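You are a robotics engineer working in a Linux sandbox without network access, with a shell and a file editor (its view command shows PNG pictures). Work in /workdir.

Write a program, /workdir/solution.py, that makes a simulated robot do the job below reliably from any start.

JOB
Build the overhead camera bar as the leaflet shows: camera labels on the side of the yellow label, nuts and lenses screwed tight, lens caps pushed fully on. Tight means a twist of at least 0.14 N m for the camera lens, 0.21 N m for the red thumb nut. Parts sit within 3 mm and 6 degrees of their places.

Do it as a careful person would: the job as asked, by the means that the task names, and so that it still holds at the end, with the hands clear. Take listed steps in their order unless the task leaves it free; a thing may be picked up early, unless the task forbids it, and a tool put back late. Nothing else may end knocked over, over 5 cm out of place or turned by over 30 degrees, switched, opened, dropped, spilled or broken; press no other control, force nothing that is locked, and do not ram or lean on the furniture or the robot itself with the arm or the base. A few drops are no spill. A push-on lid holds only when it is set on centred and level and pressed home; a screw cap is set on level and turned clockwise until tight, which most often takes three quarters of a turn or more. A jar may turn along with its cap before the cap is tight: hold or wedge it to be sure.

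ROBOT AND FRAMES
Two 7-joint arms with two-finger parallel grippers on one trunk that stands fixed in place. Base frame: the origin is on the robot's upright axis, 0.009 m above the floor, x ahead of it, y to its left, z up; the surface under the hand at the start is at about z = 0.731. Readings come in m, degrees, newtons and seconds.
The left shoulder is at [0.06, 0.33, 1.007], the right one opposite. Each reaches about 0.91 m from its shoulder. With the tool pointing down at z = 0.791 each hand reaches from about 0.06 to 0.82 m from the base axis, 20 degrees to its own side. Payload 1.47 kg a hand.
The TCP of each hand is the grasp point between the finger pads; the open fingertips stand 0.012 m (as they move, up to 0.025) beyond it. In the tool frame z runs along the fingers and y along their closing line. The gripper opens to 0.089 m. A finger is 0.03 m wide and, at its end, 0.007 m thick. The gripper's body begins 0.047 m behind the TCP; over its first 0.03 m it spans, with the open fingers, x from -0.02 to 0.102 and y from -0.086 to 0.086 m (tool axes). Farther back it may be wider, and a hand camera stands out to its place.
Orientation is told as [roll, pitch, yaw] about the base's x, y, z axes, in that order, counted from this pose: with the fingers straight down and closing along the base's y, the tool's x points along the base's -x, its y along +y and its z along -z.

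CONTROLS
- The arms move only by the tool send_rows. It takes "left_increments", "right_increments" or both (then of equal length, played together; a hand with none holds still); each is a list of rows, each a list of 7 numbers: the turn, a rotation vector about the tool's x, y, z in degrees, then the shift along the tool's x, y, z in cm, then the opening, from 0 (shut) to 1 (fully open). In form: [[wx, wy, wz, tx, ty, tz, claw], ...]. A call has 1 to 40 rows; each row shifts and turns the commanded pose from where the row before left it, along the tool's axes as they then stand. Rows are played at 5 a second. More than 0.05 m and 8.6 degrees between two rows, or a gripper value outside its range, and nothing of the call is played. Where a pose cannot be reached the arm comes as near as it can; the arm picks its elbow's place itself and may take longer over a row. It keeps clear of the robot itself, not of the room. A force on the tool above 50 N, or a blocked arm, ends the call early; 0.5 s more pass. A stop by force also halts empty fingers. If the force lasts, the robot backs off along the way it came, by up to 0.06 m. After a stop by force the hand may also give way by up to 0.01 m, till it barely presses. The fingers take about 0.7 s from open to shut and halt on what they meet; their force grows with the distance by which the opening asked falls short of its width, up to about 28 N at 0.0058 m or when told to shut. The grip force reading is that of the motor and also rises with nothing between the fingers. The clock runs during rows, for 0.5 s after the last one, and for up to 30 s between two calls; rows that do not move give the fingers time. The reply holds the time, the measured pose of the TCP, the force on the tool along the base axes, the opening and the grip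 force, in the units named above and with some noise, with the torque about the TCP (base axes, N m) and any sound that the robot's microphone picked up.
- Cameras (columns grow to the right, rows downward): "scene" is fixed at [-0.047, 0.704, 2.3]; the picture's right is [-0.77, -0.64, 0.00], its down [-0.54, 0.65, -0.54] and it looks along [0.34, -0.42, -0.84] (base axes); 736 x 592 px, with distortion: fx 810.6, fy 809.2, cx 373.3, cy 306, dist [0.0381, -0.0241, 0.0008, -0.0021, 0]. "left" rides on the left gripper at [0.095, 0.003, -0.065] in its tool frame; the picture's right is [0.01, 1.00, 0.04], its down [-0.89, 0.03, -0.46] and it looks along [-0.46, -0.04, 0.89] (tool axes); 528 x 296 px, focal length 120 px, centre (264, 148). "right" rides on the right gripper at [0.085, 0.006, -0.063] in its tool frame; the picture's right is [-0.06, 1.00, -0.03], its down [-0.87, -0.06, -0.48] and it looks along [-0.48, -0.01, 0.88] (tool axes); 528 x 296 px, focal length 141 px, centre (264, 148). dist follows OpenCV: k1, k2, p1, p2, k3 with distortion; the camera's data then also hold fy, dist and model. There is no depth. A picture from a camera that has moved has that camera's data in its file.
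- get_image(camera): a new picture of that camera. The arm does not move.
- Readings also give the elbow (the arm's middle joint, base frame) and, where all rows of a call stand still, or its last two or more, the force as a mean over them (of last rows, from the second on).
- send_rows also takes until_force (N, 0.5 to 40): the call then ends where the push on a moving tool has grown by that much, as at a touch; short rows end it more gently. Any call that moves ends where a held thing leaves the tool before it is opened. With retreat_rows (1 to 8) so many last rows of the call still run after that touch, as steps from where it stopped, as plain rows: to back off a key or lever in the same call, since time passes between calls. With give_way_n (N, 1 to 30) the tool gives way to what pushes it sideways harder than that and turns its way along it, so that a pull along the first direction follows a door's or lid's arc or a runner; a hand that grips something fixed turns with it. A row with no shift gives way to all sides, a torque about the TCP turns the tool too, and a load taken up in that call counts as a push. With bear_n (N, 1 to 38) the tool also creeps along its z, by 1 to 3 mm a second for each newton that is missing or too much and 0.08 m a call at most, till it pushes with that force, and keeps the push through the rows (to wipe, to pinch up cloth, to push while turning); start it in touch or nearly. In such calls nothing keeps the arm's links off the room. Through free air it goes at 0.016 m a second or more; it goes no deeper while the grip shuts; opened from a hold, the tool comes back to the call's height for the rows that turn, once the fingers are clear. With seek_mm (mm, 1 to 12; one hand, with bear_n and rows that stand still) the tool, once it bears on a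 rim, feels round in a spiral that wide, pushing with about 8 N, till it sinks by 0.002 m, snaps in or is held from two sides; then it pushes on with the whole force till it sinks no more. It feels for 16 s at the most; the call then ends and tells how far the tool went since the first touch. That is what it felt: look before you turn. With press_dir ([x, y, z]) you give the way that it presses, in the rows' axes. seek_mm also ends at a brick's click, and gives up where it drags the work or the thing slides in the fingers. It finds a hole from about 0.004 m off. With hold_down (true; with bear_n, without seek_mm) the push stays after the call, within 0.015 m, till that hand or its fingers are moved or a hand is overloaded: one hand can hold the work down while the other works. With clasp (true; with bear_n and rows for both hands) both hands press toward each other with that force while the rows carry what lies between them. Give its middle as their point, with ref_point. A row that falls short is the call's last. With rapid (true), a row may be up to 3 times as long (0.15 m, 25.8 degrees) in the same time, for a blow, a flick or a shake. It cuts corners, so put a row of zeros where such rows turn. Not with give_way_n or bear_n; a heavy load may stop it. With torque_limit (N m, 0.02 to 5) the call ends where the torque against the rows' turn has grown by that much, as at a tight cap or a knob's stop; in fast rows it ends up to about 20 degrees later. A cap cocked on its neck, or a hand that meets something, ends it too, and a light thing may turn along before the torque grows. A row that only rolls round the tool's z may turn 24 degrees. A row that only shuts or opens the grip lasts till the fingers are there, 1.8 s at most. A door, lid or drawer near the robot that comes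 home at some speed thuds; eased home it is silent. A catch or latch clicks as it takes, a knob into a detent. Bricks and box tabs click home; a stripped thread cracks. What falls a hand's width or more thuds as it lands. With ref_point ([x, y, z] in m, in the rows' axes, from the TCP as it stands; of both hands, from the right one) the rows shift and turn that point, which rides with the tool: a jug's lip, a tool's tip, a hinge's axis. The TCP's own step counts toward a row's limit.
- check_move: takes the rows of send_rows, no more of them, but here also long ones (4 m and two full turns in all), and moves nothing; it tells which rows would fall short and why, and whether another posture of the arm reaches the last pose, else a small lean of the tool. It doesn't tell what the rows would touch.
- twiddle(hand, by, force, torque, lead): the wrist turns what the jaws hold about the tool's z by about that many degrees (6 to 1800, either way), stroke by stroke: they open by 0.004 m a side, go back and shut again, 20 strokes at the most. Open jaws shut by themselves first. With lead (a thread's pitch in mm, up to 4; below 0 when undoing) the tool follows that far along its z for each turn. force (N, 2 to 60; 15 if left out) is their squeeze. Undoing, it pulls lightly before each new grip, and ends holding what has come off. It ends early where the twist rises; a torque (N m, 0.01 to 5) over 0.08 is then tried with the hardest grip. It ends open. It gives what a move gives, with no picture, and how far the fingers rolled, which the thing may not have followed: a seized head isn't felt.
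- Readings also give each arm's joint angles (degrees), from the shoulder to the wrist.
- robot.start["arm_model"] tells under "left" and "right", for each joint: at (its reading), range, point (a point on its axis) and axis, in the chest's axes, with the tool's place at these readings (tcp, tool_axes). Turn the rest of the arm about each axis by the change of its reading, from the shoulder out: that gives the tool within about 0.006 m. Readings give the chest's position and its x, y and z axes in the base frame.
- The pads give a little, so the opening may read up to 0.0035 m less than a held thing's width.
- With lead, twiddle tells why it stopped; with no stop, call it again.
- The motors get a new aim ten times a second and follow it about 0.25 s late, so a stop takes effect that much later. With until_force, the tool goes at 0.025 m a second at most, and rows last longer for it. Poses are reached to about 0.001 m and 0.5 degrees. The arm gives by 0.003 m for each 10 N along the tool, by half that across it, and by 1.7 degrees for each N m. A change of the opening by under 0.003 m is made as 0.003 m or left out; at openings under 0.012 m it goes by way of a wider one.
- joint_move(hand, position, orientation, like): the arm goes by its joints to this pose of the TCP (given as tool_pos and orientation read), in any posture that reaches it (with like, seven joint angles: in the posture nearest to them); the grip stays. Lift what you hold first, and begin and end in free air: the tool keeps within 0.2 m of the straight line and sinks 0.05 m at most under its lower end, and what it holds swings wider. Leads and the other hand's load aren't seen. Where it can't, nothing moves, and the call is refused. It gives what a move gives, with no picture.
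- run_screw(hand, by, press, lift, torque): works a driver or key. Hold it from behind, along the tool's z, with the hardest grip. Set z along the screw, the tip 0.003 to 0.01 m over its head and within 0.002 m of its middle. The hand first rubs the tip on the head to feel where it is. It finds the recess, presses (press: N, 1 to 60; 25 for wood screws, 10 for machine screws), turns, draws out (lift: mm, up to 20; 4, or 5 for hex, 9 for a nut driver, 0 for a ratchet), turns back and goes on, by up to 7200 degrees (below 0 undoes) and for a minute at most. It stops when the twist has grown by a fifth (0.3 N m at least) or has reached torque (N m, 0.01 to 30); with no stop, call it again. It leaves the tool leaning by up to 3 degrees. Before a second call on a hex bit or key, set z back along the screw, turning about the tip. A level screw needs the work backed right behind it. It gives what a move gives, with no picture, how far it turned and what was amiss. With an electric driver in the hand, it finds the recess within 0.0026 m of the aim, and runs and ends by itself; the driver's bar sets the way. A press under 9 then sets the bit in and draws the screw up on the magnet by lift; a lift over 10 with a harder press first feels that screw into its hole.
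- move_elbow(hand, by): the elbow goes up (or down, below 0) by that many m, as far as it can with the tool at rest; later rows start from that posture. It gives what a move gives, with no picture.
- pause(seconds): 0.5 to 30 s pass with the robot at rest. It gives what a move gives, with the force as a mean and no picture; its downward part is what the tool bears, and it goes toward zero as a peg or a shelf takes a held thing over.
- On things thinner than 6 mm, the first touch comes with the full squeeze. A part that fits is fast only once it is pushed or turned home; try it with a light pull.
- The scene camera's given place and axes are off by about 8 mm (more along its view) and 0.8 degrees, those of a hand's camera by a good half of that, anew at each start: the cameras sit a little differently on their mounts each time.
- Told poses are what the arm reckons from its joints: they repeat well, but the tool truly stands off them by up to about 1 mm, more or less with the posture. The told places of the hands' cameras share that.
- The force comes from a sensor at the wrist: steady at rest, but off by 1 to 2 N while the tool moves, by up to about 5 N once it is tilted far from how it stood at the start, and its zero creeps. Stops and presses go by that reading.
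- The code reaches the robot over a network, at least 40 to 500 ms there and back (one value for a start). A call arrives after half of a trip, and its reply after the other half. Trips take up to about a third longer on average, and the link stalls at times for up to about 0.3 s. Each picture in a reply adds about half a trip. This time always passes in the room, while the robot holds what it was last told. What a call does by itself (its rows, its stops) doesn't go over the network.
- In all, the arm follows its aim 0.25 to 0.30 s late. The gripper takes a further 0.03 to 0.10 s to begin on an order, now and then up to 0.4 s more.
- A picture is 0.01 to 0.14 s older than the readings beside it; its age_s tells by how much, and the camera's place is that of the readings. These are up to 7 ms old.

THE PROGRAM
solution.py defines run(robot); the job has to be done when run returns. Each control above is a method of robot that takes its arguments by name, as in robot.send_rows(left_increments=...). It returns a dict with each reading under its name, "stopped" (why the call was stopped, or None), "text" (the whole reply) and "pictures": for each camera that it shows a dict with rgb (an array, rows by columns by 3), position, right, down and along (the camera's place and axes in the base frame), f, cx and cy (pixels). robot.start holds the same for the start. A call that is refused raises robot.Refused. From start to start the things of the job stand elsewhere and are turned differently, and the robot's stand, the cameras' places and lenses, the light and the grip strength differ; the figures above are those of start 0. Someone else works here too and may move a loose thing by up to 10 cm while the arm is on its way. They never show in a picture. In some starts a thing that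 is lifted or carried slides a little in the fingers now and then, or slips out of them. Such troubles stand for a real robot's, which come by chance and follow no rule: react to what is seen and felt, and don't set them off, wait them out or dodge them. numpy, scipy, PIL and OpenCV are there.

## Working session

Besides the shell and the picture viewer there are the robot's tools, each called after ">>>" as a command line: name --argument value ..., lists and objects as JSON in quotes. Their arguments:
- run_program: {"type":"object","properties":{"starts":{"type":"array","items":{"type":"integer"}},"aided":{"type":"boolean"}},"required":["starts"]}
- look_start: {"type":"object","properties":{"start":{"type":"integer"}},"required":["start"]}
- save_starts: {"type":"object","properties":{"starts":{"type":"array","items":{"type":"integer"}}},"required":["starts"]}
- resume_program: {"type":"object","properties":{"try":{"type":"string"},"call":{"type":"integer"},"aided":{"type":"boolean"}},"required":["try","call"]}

Start 0 reads:
clock: 0.0
left_tool_pos: [0.4522, 0.0989, 1.0162]
left_orientation: [0.0, 0.0, 0.0]
left_force: [0.0, 0.0, 0.0]
left_ft_torque: [0.0, 0.0, 0.0]
left_opening: 0.0889
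left_grip_force: 0.2
left_joint angles: [24.3, -4.4, 6.0, 113.7, 0.5, 70.7, -149.9]
left_elbow: [0.085, 0.313, 1.303]
right_tool_pos: [0.3926, -0.2456, 1.0546]
right_orientation: [0.0, 0.0, 0.0]
right_force: [0.0, 0.0, 0.0]
right_ft_torque: [0.0, 0.0, 0.0]
right_opening: 0.0889
right_grip_force: 0.1
right_joint angles: [63.5, -35.3, -36.8, 126.9, -20.4, 83.1, -145.3]
right_elbow: [0.0279, -0.4651, 1.2701]
chest position: [-0.0001, 0.0, 1.0069]
chest axes: [[1.0, -0.0001, 0.0], [0.0001, 1.0, 0.0], [0.0, 0.0, 1.0]]
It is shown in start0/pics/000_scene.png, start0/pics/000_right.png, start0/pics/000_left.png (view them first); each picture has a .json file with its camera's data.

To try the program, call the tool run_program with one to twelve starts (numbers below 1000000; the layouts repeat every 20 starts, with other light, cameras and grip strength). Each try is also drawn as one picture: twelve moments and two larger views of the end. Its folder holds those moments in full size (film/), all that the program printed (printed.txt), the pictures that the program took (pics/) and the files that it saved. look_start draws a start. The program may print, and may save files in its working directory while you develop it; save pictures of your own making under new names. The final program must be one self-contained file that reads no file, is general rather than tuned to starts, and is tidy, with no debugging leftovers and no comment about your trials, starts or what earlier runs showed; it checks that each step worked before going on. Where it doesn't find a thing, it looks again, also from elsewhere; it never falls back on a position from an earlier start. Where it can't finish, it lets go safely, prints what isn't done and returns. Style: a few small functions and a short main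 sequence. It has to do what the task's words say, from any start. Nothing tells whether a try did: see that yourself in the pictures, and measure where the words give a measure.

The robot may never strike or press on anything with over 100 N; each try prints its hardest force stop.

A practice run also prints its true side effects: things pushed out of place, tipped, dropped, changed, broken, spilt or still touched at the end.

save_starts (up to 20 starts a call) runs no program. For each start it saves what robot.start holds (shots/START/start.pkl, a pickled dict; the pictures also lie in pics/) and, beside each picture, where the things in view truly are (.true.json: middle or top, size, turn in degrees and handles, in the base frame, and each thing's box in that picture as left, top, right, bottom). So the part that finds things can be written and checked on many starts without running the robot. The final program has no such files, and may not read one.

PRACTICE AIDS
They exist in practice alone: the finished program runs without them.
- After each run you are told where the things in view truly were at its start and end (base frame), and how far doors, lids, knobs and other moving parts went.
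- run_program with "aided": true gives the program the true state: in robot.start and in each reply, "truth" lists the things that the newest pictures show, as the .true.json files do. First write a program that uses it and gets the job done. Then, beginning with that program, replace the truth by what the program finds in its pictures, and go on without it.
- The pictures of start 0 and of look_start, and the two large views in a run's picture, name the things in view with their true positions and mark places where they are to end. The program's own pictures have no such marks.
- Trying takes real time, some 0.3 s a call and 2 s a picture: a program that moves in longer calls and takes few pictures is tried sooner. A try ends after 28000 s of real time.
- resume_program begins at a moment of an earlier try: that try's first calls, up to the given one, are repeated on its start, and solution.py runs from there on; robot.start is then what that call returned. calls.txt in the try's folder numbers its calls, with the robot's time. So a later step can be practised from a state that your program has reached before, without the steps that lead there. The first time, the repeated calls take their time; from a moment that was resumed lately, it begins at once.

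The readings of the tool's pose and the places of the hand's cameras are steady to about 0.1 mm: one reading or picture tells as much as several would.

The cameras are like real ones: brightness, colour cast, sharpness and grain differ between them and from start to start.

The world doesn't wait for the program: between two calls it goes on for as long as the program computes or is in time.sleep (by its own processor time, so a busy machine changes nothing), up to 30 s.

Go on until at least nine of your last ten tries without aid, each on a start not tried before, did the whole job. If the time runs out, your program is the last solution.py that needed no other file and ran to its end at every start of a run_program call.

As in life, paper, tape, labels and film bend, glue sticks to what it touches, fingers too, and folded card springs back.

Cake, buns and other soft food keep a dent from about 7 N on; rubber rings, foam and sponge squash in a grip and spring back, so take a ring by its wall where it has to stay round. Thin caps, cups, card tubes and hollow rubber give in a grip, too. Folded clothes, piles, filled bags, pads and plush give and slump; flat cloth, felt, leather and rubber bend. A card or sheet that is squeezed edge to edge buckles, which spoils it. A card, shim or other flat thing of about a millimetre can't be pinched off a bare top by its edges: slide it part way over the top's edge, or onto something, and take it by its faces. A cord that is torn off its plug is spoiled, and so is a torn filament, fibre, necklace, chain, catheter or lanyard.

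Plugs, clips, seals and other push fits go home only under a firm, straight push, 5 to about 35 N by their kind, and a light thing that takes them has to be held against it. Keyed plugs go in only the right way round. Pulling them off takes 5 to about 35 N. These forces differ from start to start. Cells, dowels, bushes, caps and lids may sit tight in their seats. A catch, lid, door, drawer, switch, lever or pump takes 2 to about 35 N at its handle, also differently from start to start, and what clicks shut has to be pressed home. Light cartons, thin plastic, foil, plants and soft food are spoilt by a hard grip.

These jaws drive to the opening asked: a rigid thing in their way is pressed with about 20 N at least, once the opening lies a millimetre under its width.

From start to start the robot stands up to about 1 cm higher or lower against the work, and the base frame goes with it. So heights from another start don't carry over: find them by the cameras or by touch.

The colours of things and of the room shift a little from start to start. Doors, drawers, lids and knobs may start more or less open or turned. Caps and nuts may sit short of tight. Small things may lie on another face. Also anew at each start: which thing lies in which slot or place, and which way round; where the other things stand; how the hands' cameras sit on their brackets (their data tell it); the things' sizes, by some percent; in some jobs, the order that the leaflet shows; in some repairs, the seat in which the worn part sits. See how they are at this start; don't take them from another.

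```bash
cd /workdir; ls -laR . | head -50; cat start0/pics/*.json; nproc; python3 -c "import cv2, numpy, scipy; print(cv2.__version__, numpy.__version__, scipy.__version__)"
```

```text
.:
total 16
drwxr-xr-x  4 agent agent 4096 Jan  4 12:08 .
drwxr-xr-x 22 root  root  4096 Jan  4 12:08 ..
drwxr-xr-x  2 agent agent 4096 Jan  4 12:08 pics
drwxr-xr-x  3 agent agent 4096 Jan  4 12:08 start0

./pics:
total 8
drwxr-xr-x 2 agent agent 4096 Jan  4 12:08 .
drwxr-xr-x 4 agent agent 4096 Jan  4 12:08 ..

./start0:
total 12
drwxr-xr-x 3 agent agent 4096 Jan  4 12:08 .
drwxr-xr-x 4 agent agent 4096 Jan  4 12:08 ..
drwxr-xr-x 2 agent agent 4096 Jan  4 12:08 pics

./start0/pics:
total 1136
drwxr-xr-x 2 agent agent   4096 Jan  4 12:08 .
drwxr-xr-x 3 agent agent   4096 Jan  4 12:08 ..
-rw-r--r-- 1 agent agent    199 Jan  1  1970 000_left.json
-rw-r--r-- 1 agent agent 222396 Jan  1  1970 000_left.png
-rw-r--r-- 1 agent agent    200 Jan  1  1970 000_right.json
-rw-r--r-- 1 agent agent 222511 Jan  1  1970 000_right.png
-rw-r--r-- 1 agent agent    274 Jan  1  1970 000_scene.json
-rw-r--r-- 1 agent agent 689689 Jan  1  1970 000_scene.png
{"position": [0.3569, 0.1028, 1.0807], "right": [-0.0059, 0.999, -0.0444], "down": [0.8858, 0.0258, 0.4632], "along": [0.4639, -0.0366, -0.8851], "f": 119.9, "cx": 264.0, "cy": 148.0, "age_s": 0.032}{"position": [0.3066, -0.2394, 1.1173], "right": [0.0591, 0.9979, 0.0257], "down": [0.8736, -0.0642, 0.4824], "along": [0.4831, -0.0061, -0.8755], "f": 140.8, "cx": 264.0, "cy": 148.0, "age_s": 0.016}{"position": [-0.047, 0.704, 2.3], "right": [-0.7721, -0.6355, 0.0], "down": [-0.5356, 0.6508, -0.5381], "along": [0.3419, -0.4155, -0.8429], "f": 810.6, "cx": 373.3, "cy": 306.0, "fy": 809.2, "dist": [0.0381, -0.0241, 0.0008, -0.0021, 0], "model": "radial", "age_s":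 0.028}2
4.12.0 2.3.5 1.16.1
```

View /workdir/start0/pics/000_scene.png

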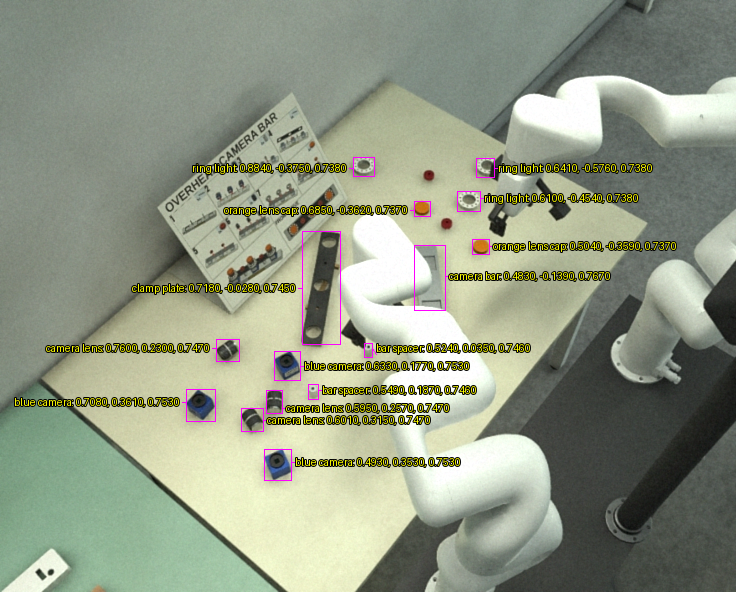

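View /workdir/start0/pics/000_right.png

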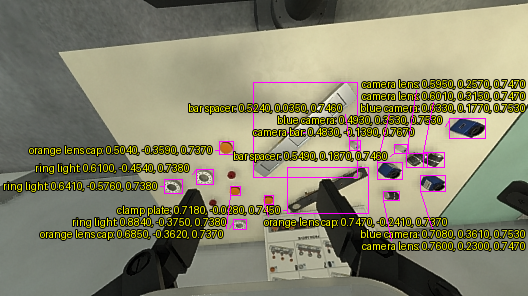

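View /workdir/start0/pics/000_left.png

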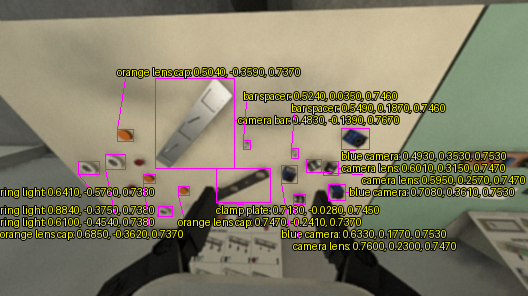

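>>> save_starts --starts '[0,1,2,3,4,5,6,7,8,9,10,11,12,13,14,15,16,17,18,19]'

```text
shots/0: start.pkl, pics/000_scene.true.json, pics/000_right.true.json, pics/000_left.true.json
shots/1: start.pkl, pics/000_scene.true.json, pics/000_right.true.json, pics/000_left.true.json
shots/2: start.pkl, pics/000_scene.true.json, pics/000_right.true.json, pics/000_left.true.json
shots/3: start.pkl, pics/000_scene.true.json, pics/000_right.true.json, pics/000_left.true.json
shots/4: start.pkl, pics/000_scene.true.json, pics/000_right.true.json, pics/000_left.true.json
shots/5: start.pkl, pics/000_scene.true.json, pics/000_right.true.json, pics/000_left.true.json
shots/6: start.pkl, pics/000_scene.true.json, pics/000_right.true.json, pics/000_left.true.json
shots/7: start.pkl, pics/000_scene.true.json, pics/000_right.true.json, pics/000_left.true.json
shots/8: start.pkl, pics/000_scene.true.json, pics/000_right.true.json, pics/000_left.true.json
shots/9: start.pkl, pics/000_scene.true.json, pics/000_right.true.json, pics/000_left.true.json
shots/10: start.pkl, pics/000_scene.true.json, pics/000_right.true.json, pics/000_left.true.json
shots/11: start.pkl, pics/000_scene.true.json, pics/000_right.true.json, pics/000_left.true.json
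shots/12: start.pkl, pics/000_scene.true.json, pics/000_right.true.json, pics/000_left.true.json
shots/13: start.pkl, pics/000_scene.true.json, pics/000_right.true.json, pics/000_left.true.json
shots/14: start.pkl, pics/000_scene.true.json, pics/000_right.true.json, pics/000_left.true.json
shots/15: start.pkl, pics/000_scene.true.json, pics/000_right.true.json, pics/000_left.true.json
shots/16: start.pkl, pics/000_scene.true.json, pics/000_right.true.json, pics/000_left.true.json
shots/17: start.pkl, pics/000_scene.true.json, pics/000_right.true.json, pics/000_left.true.json
shots/18: start.pkl, pics/000_scene.true.json, pics/000_right.true.json, pics/000_left.true.json
shots/19: start.pkl, pics/000_scene.true.json, pics/000_right.true.json, pics/000_left.true.json
```

>>> look_start --start 1

```text
clock: 0.0
left_tool_pos: [0.3644, 0.1445, 1.0836]
left_orientation: [-0.1, 0.0, 0.1]
left_force: [0.0, 0.0, 0.0]
left_ft_torque: [0.0, 0.0, 0.0]
left_opening: 0.0887
left_grip_force: 0.1
left_joint angles: [44.7, -24.1, -10.5, 120.8, -4.2, 83.0, -144.3]
left_elbow: [0.0151, 0.3881, 1.2962]
right_tool_pos: [0.4185, -0.1981, 1.0162]
right_orientation: [0.1, 0.0, -0.1]
right_force: [0.0, 0.0, 0.0]
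right_ft_torque: [0.0, 0.0, 0.0]
right_opening: 0.0887
right_grip_force: 0.2
right_joint angles: [65.7, -24.5, -38.7, 127.1, -15.7, 73.1, -145.7]
right_elbow: [0.055, -0.4201, 1.2911]
chest position: [0.0001, -0.0001, 1.0068]
chest axes: [[1.0, -0.0003, 0.0], [0.0003, 1.0, 0.0], [0.0, 0.0, 1.0]]
pictures: runs/002_start1/pics/000_scene.png, runs/002_start1/pics/000_right.png, runs/002_start1/pics/000_left.png
```

```bash
cd /workdir; cat shots/0/pics/000_scene.true.json; echo; cat shots/0/pics/000_right.true.json; python3 -c "
import pickle
s=pickle.load(open('shots/0/start.pkl','rb'))
for k,v in s.items():
    if k!='pictures': print(k,':',v)
print({k:{a:(b if a!='rgb' else b.shape) for a,b in v.items()} for k,v in s['pictures'].items()})
"
```

```text
{"time_s": 0.0, "things": [{"name": "camera bar", "centre": [0.483, -0.139, 0.767], "size": [0.351, 0.056, 0.072], "yaw": -47.0, "tilt": 0, "foot_top_z": [0.731, 0.803], "box": [414, 245, 445, 310]}, {"name": "clamp plate", "centre": [0.718, -0.028, 0.745], "size": [0.311, 0.046, 0.005], "yaw": 123.0, "tilt": 0, "foot_top_z": [0.742, 0.747], "box": [302, 231, 340, 344]}, {"name": "blue camera", "centre": [0.493, 0.353, 0.753], "size": [0.04, 0.04, 0.044], "yaw": 156.0, "tilt": 0, "foot_top_z": [0.731, 0.775], "box": [264, 449, 291, 480]}, {"name": "ring light", "centre": [0.641, -0.576, 0.738], "size": [0.054, 0.054, 0.014], "yaw": 108.0, "tilt": 0, "foot_top_z": [0.731, 0.745], "box": [476, 158, 494, 177]}, {"name": "orange lens cap", "centre": [0.747, -0.241, 0.737], "size": [0.038, 0.038, 0.012], "yaw": 141.0, "tilt": 0, "foot_top_z": [0.731, 0.743]}, {"name": "blue camera", "centre": [0.708, 0.361, 0.753], "size": [0.04, 0.04, 0.044], "yaw": 6.0, "tilt": 0, "foot_top_z": [0.731, 0.775], "box": [186, 389, 215, 421]},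 {"name": "ring light", "centre": [0.884, -0.375, 0.738], "size": [0.054, 0.054, 0.014], "yaw": 58.0, "tilt": 0, "foot_top_z": [0.731, 0.745], "box": [353, 157, 374, 176]}, {"name": "orange lens cap", "centre": [0.504, -0.359, 0.737], "size": [0.038, 0.038, 0.012], "yaw": 88.0, "tilt": 0, "foot_top_z": [0.731, 0.743], "box": [472, 239, 489, 254]}, {"name": "blue camera", "centre": [0.633, 0.177, 0.753], "size": [0.04, 0.04, 0.044], "yaw": -108.0, "tilt": 0, "foot_top_z": [0.731, 0.775], "box": [274, 351, 300, 380]}, {"name": "ring light", "centre": [0.61, -0.454, 0.738], "size": [0.054, 0.054, 0.014], "yaw": 115.0, "tilt": 0, "foot_top_z": [0.731, 0.745], "box": [457, 191, 480, 211]}, {"name": "orange lens cap", "centre": [0.685, -0.362, 0.737], "size": [0.038, 0.038, 0.012], "yaw": -21.0, "tilt": 0, "foot_top_z": [0.731, 0.743], "box": [414, 201, 430, 216]}, {"name": "bar spacer", "centre": [0.549, 0.187, 0.746], "size": [0.018, 0.018, 0.03], "yaw": -91.0, "tilt": 0, "foot_top_z": [0.731, 0.761], "box": [308, 384, 318, 399]}, {"name": "bar spacer", "centre": [0.524, 0.035, 0.746], "size": [0.018, 0.018, 0.03], "yaw": 35.0, "tilt": 0, "foot_top_z": [0.731, 0.761], "box": [364, 343, 372, 357]}, {"name": "camera lens", "centre": [0.601, 0.315, 0.747], "size": [0.032, 0.032, 0.04], "yaw": 166.0, "tilt": 90, "foot_top_z": [0.731, 0.763], "box": [241, 408, 263, 431]}, {"name": "camera lens", "centre": [0.76, 0.23, 0.747], "size": [0.032, 0.032, 0.04], "yaw": -99.0, "tilt": 90, "foot_top_z": [0.731, 0.763], "box": [216, 339, 239, 361]}, {"name": "camera lens", "centre": [0.595, 0.257, 0.747], "size": [0.032, 0.032, 0.04], "yaw": 130.0, "tilt": 90, "foot_top_z": [0.731, 0.763], "box": [266, 390, 282, 413]}]}
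{"time_s": 0.0, "things": [{"name": "camera bar", "centre": [0.483, -0.139, 0.767], "size": [0.351, 0.056, 0.072], "yaw": -47.0, "tilt": 0, "foot_top_z": [0.731, 0.803], "box": [253, 82, 357, 177]}, {"name": "clamp plate", "centre": [0.718, -0.028, 0.745], "size": [0.311, 0.046, 0.005], "yaw": 123.0, "tilt": 0, "foot_top_z": [0.742, 0.747], "box": [287, 167, 368, 213]}, {"name": "blue camera", "centre": [0.493, 0.353, 0.753], "size": [0.04, 0.04, 0.044], "yaw": 156.0, "tilt": 0, "foot_top_z": [0.731, 0.775], "box": [449, 118, 485, 138]}, {"name": "ring light", "centre": [0.641, -0.576, 0.738], "size": [0.054, 0.054, 0.014], "yaw": 108.0, "tilt": 0, "foot_top_z": [0.731, 0.745], "box": [164, 179, 182, 193]}, {"name": "orange lens cap", "centre": [0.747, -0.241, 0.737], "size": [0.038, 0.038, 0.012], "yaw": 141.0, "tilt": 0, "foot_top_z": [0.731, 0.743], "box": [264, 195, 273, 204]}, {"name": "blue camera", "centre": [0.708, 0.361, 0.753], "size": [0.04, 0.04, 0.044], "yaw": 6.0, "tilt": 0, "foot_top_z": [0.731, 0.775], "box": [420, 175, 445, 191]}, {"name": "ring light", "centre": [0.884, -0.375, 0.738], "size": [0.054, 0.054, 0.014], "yaw": 58.0, "tilt": 0, "foot_top_z": [0.731, 0.745], "box": [233, 219, 246, 229]}, {"name": "orange lens cap", "centre": [0.504, -0.359, 0.737], "size": [0.038, 0.038, 0.012], "yaw": 88.0, "tilt": 0, "foot_top_z": [0.731, 0.743], "box": [219, 141, 233, 154]}, {"name": "blue camera", "centre": [0.633, 0.177, 0.753], "size": [0.04, 0.04, 0.044], "yaw": -108.0, "tilt": 0, "foot_top_z": [0.731, 0.775], "box": [377, 162, 402, 179]}, {"name": "ring light", "centre": [0.61, -0.454, 0.738], "size": [0.054, 0.054, 0.014], "yaw": 115.0, "tilt": 0, "foot_top_z": [0.731, 0.745], "box": [196, 169, 213, 184]}, {"name": "orange lens cap", "centre": [0.685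, -0.362, 0.737], "size": [0.038, 0.038, 0.012], "yaw": -21.0, "tilt": 0, "foot_top_z": [0.731, 0.743], "box": [230, 186, 240, 195]}, {"name": "bar spacer", "centre": [0.549, 0.187, 0.746], "size": [0.018, 0.018, 0.03], "yaw": -91.0, "tilt": 0, "foot_top_z": [0.731, 0.761], "box": [394, 144, 408, 153]}, {"name": "bar spacer", "centre": [0.524, 0.035, 0.746], "size": [0.018, 0.018, 0.03], "yaw": 35.0, "tilt": 0, "foot_top_z": [0.731, 0.761], "box": [349, 140, 360, 150]}, {"name": "camera lens", "centre": [0.601, 0.315, 0.747], "size": [0.032, 0.032, 0.04], "yaw": 166.0, "tilt": 90, "foot_top_z": [0.731, 0.763], "box": [423, 152, 444, 167]}, {"name": "camera lens", "centre": [0.76, 0.23, 0.747], "size": [0.032, 0.032, 0.04], "yaw": -99.0, "tilt": 90, "foot_top_z": [0.731, 0.763], "box": [383, 191, 399, 200]}, {"name": "camera lens", "centre": [0.595, 0.257, 0.747], "size": [0.032, 0.032, 0.04], "yaw": 130.0, "tilt": 90, "foot_top_z": [0.731, 0.763], "box": [406, 153, 427, 167]}]}stopped : None
text : clock: 0.0
left_tool_pos: [0.4522, 0.0989, 1.0162]
left_orientation: [0.0, 0.0, 0.0]
left_force: [0.0, 0.0, 0.0]
left_ft_torque: [0.0, 0.0, 0.0]
left_opening: 0.0889
left_grip_force: 0.2
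left_joint angles: [24.3, -4.4, 6.0, 113.7, 0.5, 70.7, -149.9]
left_elbow: [0.085, 0.313, 1.303]
right_tool_pos: [0.3926, -0.2456, 1.0546]
right_orientation: [0.0, 0.0, 0.0]
right_force: [0.0, 0.0, 0.0]
right_ft_torque: [0.0, 0.0, 0.0]
right_opening: 0.0889
right_grip_force: 0.1
right_joint angles: [63.5, -35.3, -36.8, 126.9, -20.4, 83.1, -145.3]
right_elbow: [0.0279, -0.4651, 1.2701]
chest position: [-0.0001, 0.0, 1.0069]
chest axes: [[1.0, -0.0001, 0.0], [0.0001, 1.0, 0.0], [0.0, 0.0, 1.0]]
clock : 0.0
left_tool_pos : [0.4522, 0.0989, 1.0162]
left_orientation : [0.0, 0.0, 0.0]
left_force : [0.0, 0.0, 0.0]
left_ft_torque : [0.0, 0.0, 0.0]
left_opening : 0.0889
left_grip_force : 0.2
left_joint angles : [24.3, -4.4, 6.0, 113.7, 0.5, 70.7, -149.9]
left_elbow : [0.085, 0.313, 1.303]
right_tool_pos : [0.3926, -0.2456, 1.0546]
right_orientation : [0.0, 0.0, 0.0]
right_force : [0.0, 0.0, 0.0]
right_ft_torque : [0.0, 0.0, 0.0]
right_opening : 0.0889
right_grip_force : 0.1
right_joint angles : [63.5, -35.3, -36.8, 126.9, -20.4, 83.1, -145.3]
right_elbow : [0.0279, -0.4651, 1.2701]
chest position : [-0.0001, 0.0, 1.0069]
chest axes : [[1.0, -0.0001, 0.0], [0.0001, 1.0, 0.0], [0.0, 0.0, 1.0]]
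arm_model : {'left': {'at': [24.28, -4.41, 6.01, 113.71, 0.49, 70.67, -149.93], 'range': [[-175.0, 175.0], [-116.0, 118.0], [-175.0, 175.0], [-3.0, 181.0], [-175.0, 175.0], [-95.0, 178.0], [-175.0, 175.0]], 'point': [[0.06, 0.33, 0.0], [0.06, 0.33, 0.0], [0.0395, 0.3393, 0.2921], [0.0847, 0.3128, 0.2961], [0.3861, 0.1373, 0.2559], [0.3861, 0.1373, 0.2559], [0.4519, 0.0991, 0.1589]], 'axis': [[0.0, 0.0, -1.0], [0.4112, 0.9115, 0.0], [0.07, -0.0316, -0.997], [0.5041, 0.8636, 0.008], [-0.8163, 0.4734, 0.331], [0.5016, 0.8651, -0.0001], [0.0001, 0.0001, 1.0]], 'slides': [False, False, False, False, False, False, False], 'tcp': [0.4518, 0.0991, 0.0091], 'tool_axes': [[-1.0, 0.0006, 0.0001], [0.0006, 1.0, -0.0001], [-0.0001, -0.0001, -1.0]]}, 'right': {'at': [63.47, -35.33, -36.76, 126.95, -20.45, 83.08, -145.29], 'range': [[-175.0, 175.0], [-116.0, 118.0], [-175.0, 175.0], [-3.0, 181.0], [-175.0, 175.0], [-95.0, 178.0], [-175.0, 175.0]], 'point': [[0.06, -0.33, 0.0], [0.06, -0.33, 0.0], [-0.0157, -0.4816, 0.239], [0.0278, -0.4649, 0.2634], [0.33, -0.2888, 0.2943], [0.33, -0.2888, 0.2943], [0.3925, -0.2456, 0.1974]], 'axis': [[0.0, 0.0, 1.0], [-0.8947, 0.4466, 0.0], [-0.2583, -0.5174, 0.8159], [-0.4987, 0.7947, 0.3461], [0.8165, 0.5647, -0.1201], [-0.5689, 0.8224, -0.0008], [0.0008, -0.0004, -1.0]], 'slides': [False, False, False, False, False, False, False], 'tcp': [0.3927, -0.2456, 0.0476], 'tool_axes': [[-1.0, 0.0006, -0.0008], [0.0006, 1.0, -0.0004], [0.0008, -0.0004, -1.0]]}}
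{'scene': {'position': array([-0.047,  0.704,  2.3  ]), 'right': array([-0.7721, -0.6355,  0.    ]), 'down': array([-0.5356,  0.6508, -0.5381]), 'along': array([ 0.3419, -0.4155, -0.8429]), 'f': 810.6, 'cx': 373.3, 'cy': 306.0, 'fy': 809.2, 'dist': array([ 0.0381, -0.0241,  0.0008, -0.0021,  0.    ]), 'model': 'radial', 'age_s': 0.028, 'rgb': (592, 736, 3)}, 'right': {'position': array([ 0.3066, -0.2394,  1.1173]), 'right': array([0.0591, 0.9979, 0.0257]), 'down': array([ 0.8736, -0.0642,  0.4824]), 'along': array([ 0.4831, -0.0061, -0.8755]), 'f': 140.8, 'cx': 264.0, 'cy': 148.0, 'age_s': 0.016, 'rgb': (296, 528, 3)}, 'left': {'position': array([0.3569, 0.1028, 1.0807]), 'right': array([-0.0059,  0.999 , -0.0444]), 'down': array([0.8858, 0.0258, 0.4632]), 'along': array([ 0.4639, -0.0366, -0.8851]), 'f': 119.9, 'cx': 264.0, 'cy': 148.0, 'age_s': 0.032, 'rgb': (296, 528, 3)}}
```

View /workdir/runs/002_start1/pics/000_scene.png

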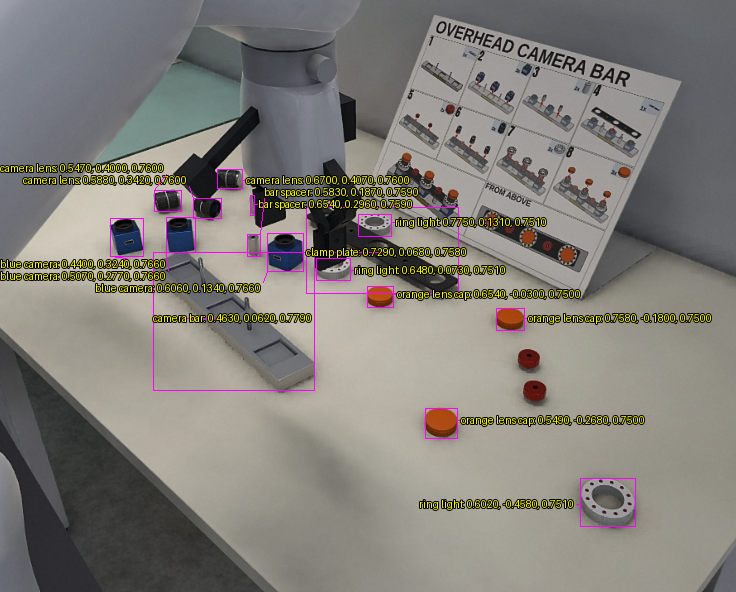

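```bash
cd /workdir; mkdir -p tmp; ls shots/0/pics; cat > tmp/sheet.py <<'E'
import pickle, numpy as np, cv2
for part in range(5):
    ims=[]
    for s in range(part*4,part*4+4):
        st=pickle.load(open(f'shots/{s}/start.pkl','rb'))
        im=st['pictures']['scene']['rgb'][:,:,::-1].copy()
        print(s, im.shape, st['pictures']['scene']['position'], st['pictures']['scene']['f'], [(st['pictures'][h]['rgb'].shape, st['pictures'][h]['f'], 'dist' in st['pictures'][h]) for h in ('left','right')])
        im=cv2.resize(im,(736,592))
        cv2.putText(im,str(s),(10,30),0,1,(0,0,255),2)
        ims.append(im)
    cv2.imwrite(f'tmp/sheet{part}.png',np.vstack([np.hstack(ims[:2]),np.hstack(ims[2:])]))
E
python3 tmp/sheet.py
python3 - <<'E'
import json
for s in range(20):
    things={}
    for c in ('scene','left','right'):
        for t in json.load(open(f'/workdir/shots/{s}/pics/000_{c}.true.json'))['things']:
            things[(t['name'],tuple(t['centre']))]=t
    print('start',s,len(things))
    if s<3:
      for k in sorted(things):
        t=things[k]; print('  ',{a:b for a,b in t.items() if a!='box'})
E
```

```text
000_left.json
000_left.png
000_left.true.json
000_right.json
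000_right.png
000_right.true.json
000_scene.json
000_scene.png
000_scene.true.json
0 (592, 736, 3) [-0.047  0.704  2.3  ] 810.6 [((296, 528, 3), 119.9, False), ((296, 528, 3), 140.8, False)]
1 (592, 736, 3) [ 0.0796 -0.7327  1.3746] 789.7 [((296, 528, 3), 146.7, False), ((296, 528, 3), 135.5, False)]
2 (592, 736, 3) [ 0.2638 -0.4473  1.6652] 605.6 [((296, 528, 3), 143.1, False), ((296, 528, 3), 137.9, False)]
3 (592, 736, 3) [0.2388 0.7041 1.5265] 731.2 [((296, 528, 3), 130.7, False), ((296, 528, 3), 137.5, False)]
4 (592, 736, 3) [0.1069 0.8099 1.2989] 633.6 [((296, 528, 3), 121.4, False), ((296, 528, 3), 124.4, False)]
5 (592, 736, 3) [ 0.3022 -0.1142  1.8861] 595.3 [((296, 528, 3), 148.9, False), ((296, 528, 3), 119.4, False)]
6 (592, 736, 3) [ 0.1802 -1.0586  1.6641] 794.6 [((296, 528, 3), 135.6, False), ((296, 528, 3), 123.8, False)]
7 (592, 736, 3) [0.3355 0.5549 1.9368] 818.7 [((296, 528, 3), 123.4, False), ((296, 528, 3), 138.9, False)]
8 (592, 736, 3) [-0.0077 -0.6798  1.9948] 794.6 [((296, 528, 3), 143.1, False), ((296, 528, 3), 135.6, False)]
9 (592, 736, 3) [ 0.0457 -1.1347  1.6941] 794.6 [((296, 528, 3), 127.9, False), ((296, 528, 3), 145.3, False)]
10 (592, 736, 3) [ 0.4169 -0.4762  1.7158] 579.7 [((296, 528, 3), 133.7, False), ((296, 528, 3), 123.3, False)]
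11 (592, 736, 3) [0.5316 0.8315 1.5043] 684.3 [((296, 528, 3), 147.7, False), ((296, 528, 3), 119.4, False)]
12 (592, 736, 3) [ 0.1048 -0.6592  1.4858] 715.2 [((296, 528, 3), 133.5, False), ((296, 528, 3), 144.3, False)]
13 (592, 736, 3) [0.3963 0.4952 1.6236] 732.8 [((296, 528, 3), 120.5, False), ((296, 528, 3), 136.3, False)]
14 (592, 736, 3) [0.2841 0.743  1.4045] 717.1 [((296, 528, 3), 129.1, False), ((296, 528, 3), 126.2, False)]
15 (592, 736, 3) [0.3743 0.8262 1.4318] 695.6 [((296, 528, 3), 122.1, False), ((296, 528, 3), 143.3, False)]
16 (592, 736, 3) [0.1325 0.6225 1.9611] 802.6 [((296, 528, 3), 128.5, False), ((296, 528, 3), 140.9, False)]
17 (592, 736, 3) [ 0.2047 -0.6717  1.4751] 592.0 [((296, 528, 3), 121.1, False), ((296, 528, 3), 128.9, False)]
18 (592, 736, 3) [ 0.3948 -0.8958  1.4909] 569.6 [((296, 528, 3), 131.7, False), ((296, 528, 3), 120.0, False)]
19 (592, 736, 3) [ 0.3132 -1.2083  1.6342] 789.3 [((296, 528, 3), 124.9, False), ((296, 528, 3), 137.9, False)]
start 0 16
   {'name': 'bar spacer', 'centre': [0.524, 0.035, 0.746], 'size': [0.018, 0.018, 0.03], 'yaw': 35.0, 'tilt': 0, 'foot_top_z': [0.731, 0.761]}
   {'name': 'bar spacer', 'centre': [0.549, 0.187, 0.746], 'size': [0.018, 0.018, 0.03], 'yaw': -91.0, 'tilt': 0, 'foot_top_z': [0.731, 0.761]}
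   {'name': 'blue camera', 'centre': [0.493, 0.353, 0.753], 'size': [0.04, 0.04, 0.044], 'yaw': 156.0, 'tilt': 0, 'foot_top_z': [0.731, 0.775]}
   {'name': 'blue camera', 'centre': [0.633, 0.177, 0.753], 'size': [0.04, 0.04, 0.044], 'yaw': -108.0, 'tilt': 0, 'foot_top_z': [0.731, 0.775]}
   {'name': 'blue camera', 'centre': [0.708, 0.361, 0.753], 'size': [0.04, 0.04, 0.044], 'yaw': 6.0, 'tilt': 0, 'foot_top_z': [0.731, 0.775]}
   {'name': 'camera bar', 'centre': [0.483, -0.139, 0.767], 'size': [0.351, 0.056, 0.072], 'yaw': -47.0, 'tilt': 0, 'foot_top_z': [0.731, 0.803]}
   {'name': 'camera lens', 'centre': [0.595, 0.257, 0.747], 'size': [0.032, 0.032, 0.04], 'yaw': 130.0, 'tilt': 90, 'foot_top_z': [0.731, 0.763]}
   {'name': 'camera lens', 'centre': [0.601, 0.315, 0.747], 'size': [0.032, 0.032, 0.04], 'yaw': 166.0, 'tilt': 90, 'foot_top_z': [0.731, 0.763]}
   {'name': 'camera lens', 'centre': [0.76, 0.23, 0.747], 'size': [0.032, 0.032, 0.04], 'yaw': -99.0, 'tilt': 90, 'foot_top_z': [0.731, 0.763]}
   {'name': 'clamp plate', 'centre': [0.718, -0.028, 0.745], 'size': [0.311, 0.046, 0.005], 'yaw': 123.0, 'tilt': 0, 'foot_top_z': [0.742, 0.747]}
   {'name': 'orange lens cap', 'centre': [0.504, -0.359, 0.737], 'size': [0.038, 0.038, 0.012], 'yaw': 88.0, 'tilt': 0, 'foot_top_z': [0.731, 0.743]}
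   {'name': 'orange lens cap', 'centre': [0.685, -0.362, 0.737], 'size': [0.038, 0.038, 0.012], 'yaw': -21.0, 'tilt': 0, 'foot_top_z': [0.731, 0.743]}
   {'name': 'orange lens cap', 'centre': [0.747, -0.241, 0.737], 'size': [0.038, 0.038, 0.012], 'yaw': 141.0, 'tilt': 0, 'foot_top_z': [0.731, 0.743]}
   {'name': 'ring light', 'centre': [0.61, -0.454, 0.738], 'size': [0.054, 0.054, 0.014], 'yaw': 115.0, 'tilt': 0, 'foot_top_z': [0.731, 0.745]}
   {'name': 'ring light', 'centre': [0.641, -0.576, 0.738], 'size': [0.054, 0.054, 0.014], 'yaw': 108.0, 'tilt': 0, 'foot_top_z': [0.731, 0.745]}
   {'name': 'ring light', 'centre': [0.884, -0.375, 0.738], 'size': [0.054, 0.054, 0.014], 'yaw': 58.0, 'tilt': 0, 'foot_top_z': [0.731, 0.745]}
start 1 16
   {'name': 'bar spacer', 'centre': [0.583, 0.187, 0.759], 'size': [0.017, 0.017, 0.029], 'yaw': -65.0, 'tilt': 0, 'foot_top_z': [0.745, 0.774]}
   {'name': 'bar spacer', 'centre': [0.654, 0.296, 0.759], 'size': [0.017, 0.017, 0.029], 'yaw': -53.0, 'tilt': 0, 'foot_top_z': [0.745, 0.774]}
   {'name': 'blue camera', 'centre': [0.44, 0.324, 0.766], 'size': [0.038, 0.038, 0.042], 'yaw': 168.0, 'tilt': 0, 'foot_top_z': [0.745, 0.787]}
   {'name': 'blue camera', 'centre': [0.507, 0.277, 0.766], 'size': [0.038, 0.038, 0.042], 'yaw': -117.0, 'tilt': 0, 'foot_top_z': [0.745, 0.787]}
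   {'name': 'blue camera', 'centre': [0.606, 0.134, 0.766], 'size': [0.038, 0.038, 0.042], 'yaw': 108.0, 'tilt': 0, 'foot_top_z': [0.745, 0.787]}
   {'name': 'camera bar', 'centre': [0.463, 0.062, 0.779], 'size': [0.336, 0.054, 0.069], 'yaw': 90.0, 'tilt': 0, 'foot_top_z': [0.745, 0.813]}
   {'name': 'camera lens', 'centre': [0.547, 0.4, 0.76], 'size': [0.031, 0.031, 0.038], 'yaw': -14.0, 'tilt': 90, 'foot_top_z': [0.745, 0.775]}
   {'name': 'camera lens', 'centre': [0.588, 0.342, 0.76], 'size': [0.031, 0.031, 0.038], 'yaw': 108.0, 'tilt': 90, 'foot_top_z': [0.745, 0.775]}
   {'name': 'camera lens', 'centre': [0.67, 0.407, 0.76], 'size': [0.031, 0.031, 0.038], 'yaw': -50.0, 'tilt': 90, 'foot_top_z': [0.745, 0.775]}
   {'name': 'clamp plate', 'centre': [0.729, 0.068, 0.758], 'size': [0.298, 0.044, 0.005], 'yaw': 94.0, 'tilt': 0, 'foot_top_z': [0.756, 0.761]}
   {'name': 'orange lens cap', 'centre': [0.549, -0.268, 0.75], 'size': [0.036, 0.036, 0.012], 'yaw': -147.0, 'tilt': 0, 'foot_top_z': [0.745, 0.756]}
   {'name': 'orange lens cap', 'centre': [0.654, -0.03, 0.75], 'size': [0.036, 0.036, 0.012], 'yaw': -118.0, 'tilt': 0, 'foot_top_z': [0.745, 0.756]}
   {'name': 'orange lens cap', 'centre': [0.758, -0.18, 0.75], 'size': [0.036, 0.036, 0.012], 'yaw': 61.0, 'tilt': 0, 'foot_top_z': [0.745, 0.756]}
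   {'name': 'ring light', 'centre': [0.602, -0.458, 0.751], 'size': [0.052, 0.052, 0.013], 'yaw': -33.0, 'tilt': 0, 'foot_top_z': [0.745, 0.758]}
   {'name': 'ring light', 'centre': [0.648, 0.073, 0.751], 'size': [0.052, 0.052, 0.013], 'yaw': 110.0, 'tilt': 0, 'foot_top_z': [0.745, 0.758]}
   {'name': 'ring light', 'centre': [0.775, 0.131, 0.751], 'size': [0.052, 0.052, 0.013], 'yaw': 94.0, 'tilt': 0, 'foot_top_z': [0.745, 0.758]}
start 2 16
   {'name': 'bar spacer', 'centre': [0.684, 0.431, 0.751], 'size': [0.019, 0.019, 0.031], 'yaw': 116.0, 'tilt': 0, 'foot_top_z': [0.735, 0.766]}
   {'name': 'bar spacer', 'centre': [0.72, 0.372, 0.751], 'size': [0.019, 0.019, 0.031], 'yaw': -72.0, 'tilt': 0, 'foot_top_z': [0.735, 0.766]}
   {'name': 'blue camera', 'centre': [0.504, 0.365, 0.758], 'size': [0.042, 0.042, 0.046], 'yaw': -88.0, 'tilt': 0, 'foot_top_z': [0.735, 0.781]}
   {'name': 'blue camera', 'centre': [0.597, 0.543, 0.758], 'size': [0.042, 0.042, 0.046], 'yaw': 84.0, 'tilt': 0, 'foot_top_z': [0.735, 0.781]}
   {'name': 'blue camera', 'centre': [0.764, 0.278, 0.758], 'size': [0.042, 0.042, 0.046], 'yaw': 102.0, 'tilt': 0, 'foot_top_z': [0.735, 0.781]}
   {'name': 'camera bar', 'centre': [0.612, 0.075, 0.772], 'size': [0.363, 0.058, 0.074], 'yaw': -90.0, 'tilt': 0, 'foot_top_z': [0.735, 0.809]}
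   {'name': 'camera lens', 'centre': [0.411, 0.333, 0.752], 'size': [0.033, 0.033, 0.042], 'yaw': 169.0, 'tilt': 90, 'foot_top_z': [0.735, 0.768]}
   {'name': 'camera lens', 'centre': [0.468, 0.159, 0.752], 'size': [0.033, 0.033, 0.042], 'yaw': -141.0, 'tilt': 90, 'foot_top_z': [0.735, 0.768]}
   {'name': 'camera lens', 'centre': [0.587, 0.384, 0.752], 'size': [0.033, 0.033, 0.042], 'yaw': -64.0, 'tilt': 90, 'foot_top_z': [0.735, 0.768]}
   {'name': 'clamp plate', 'centre': [0.691, 0.07, 0.749], 'size': [0.322, 0.048, 0.005], 'yaw': 92.0, 'tilt': 0, 'foot_top_z': [0.746, 0.751]}
   {'name': 'orange lens cap', 'centre': [0.52, -0.313, 0.741], 'size': [0.039, 0.039, 0.012], 'yaw': 32.0, 'tilt': 0, 'foot_top_z': [0.735, 0.748]}
   {'name': 'orange lens cap', 'centre': [0.709, -0.319, 0.741], 'size': [0.039, 0.039, 0.012], 'yaw': -43.0, 'tilt': 0, 'foot_top_z': [0.735, 0.748]}
   {'name': 'orange lens cap', 'centre': [0.732, -0.175, 0.741], 'size': [0.039, 0.039, 0.012], 'yaw': -17.0, 'tilt': 0, 'foot_top_z': [0.735, 0.748]}
   {'name': 'ring light', 'centre': [0.449, -0.12, 0.742], 'size': [0.056, 0.056, 0.015], 'yaw': 63.0, 'tilt': 0, 'foot_top_z': [0.735, 0.75]}
   {'name': 'ring light', 'centre': [0.594, -0.154, 0.742], 'size': [0.056, 0.056, 0.015], 'yaw': 15.0, 'tilt': 0, 'foot_top_z': [0.735, 0.75]}
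   {'name': 'ring light', 'centre': [0.615, -0.259, 0.742], 'size': [0.056, 0.056, 0.015], 'yaw': 146.0, 'tilt': 0, 'foot_top_z': [0.735, 0.75]}
start 3 16
start 4 16
start 5 16
start 6 16
start 7 16
start 8 16
start 9 16
start 10 16
start 11 16
start 12 16
start 13 16
start 14 16
start 15 16
start 16 16
start 17 16
start 18 16
start 19 16
```

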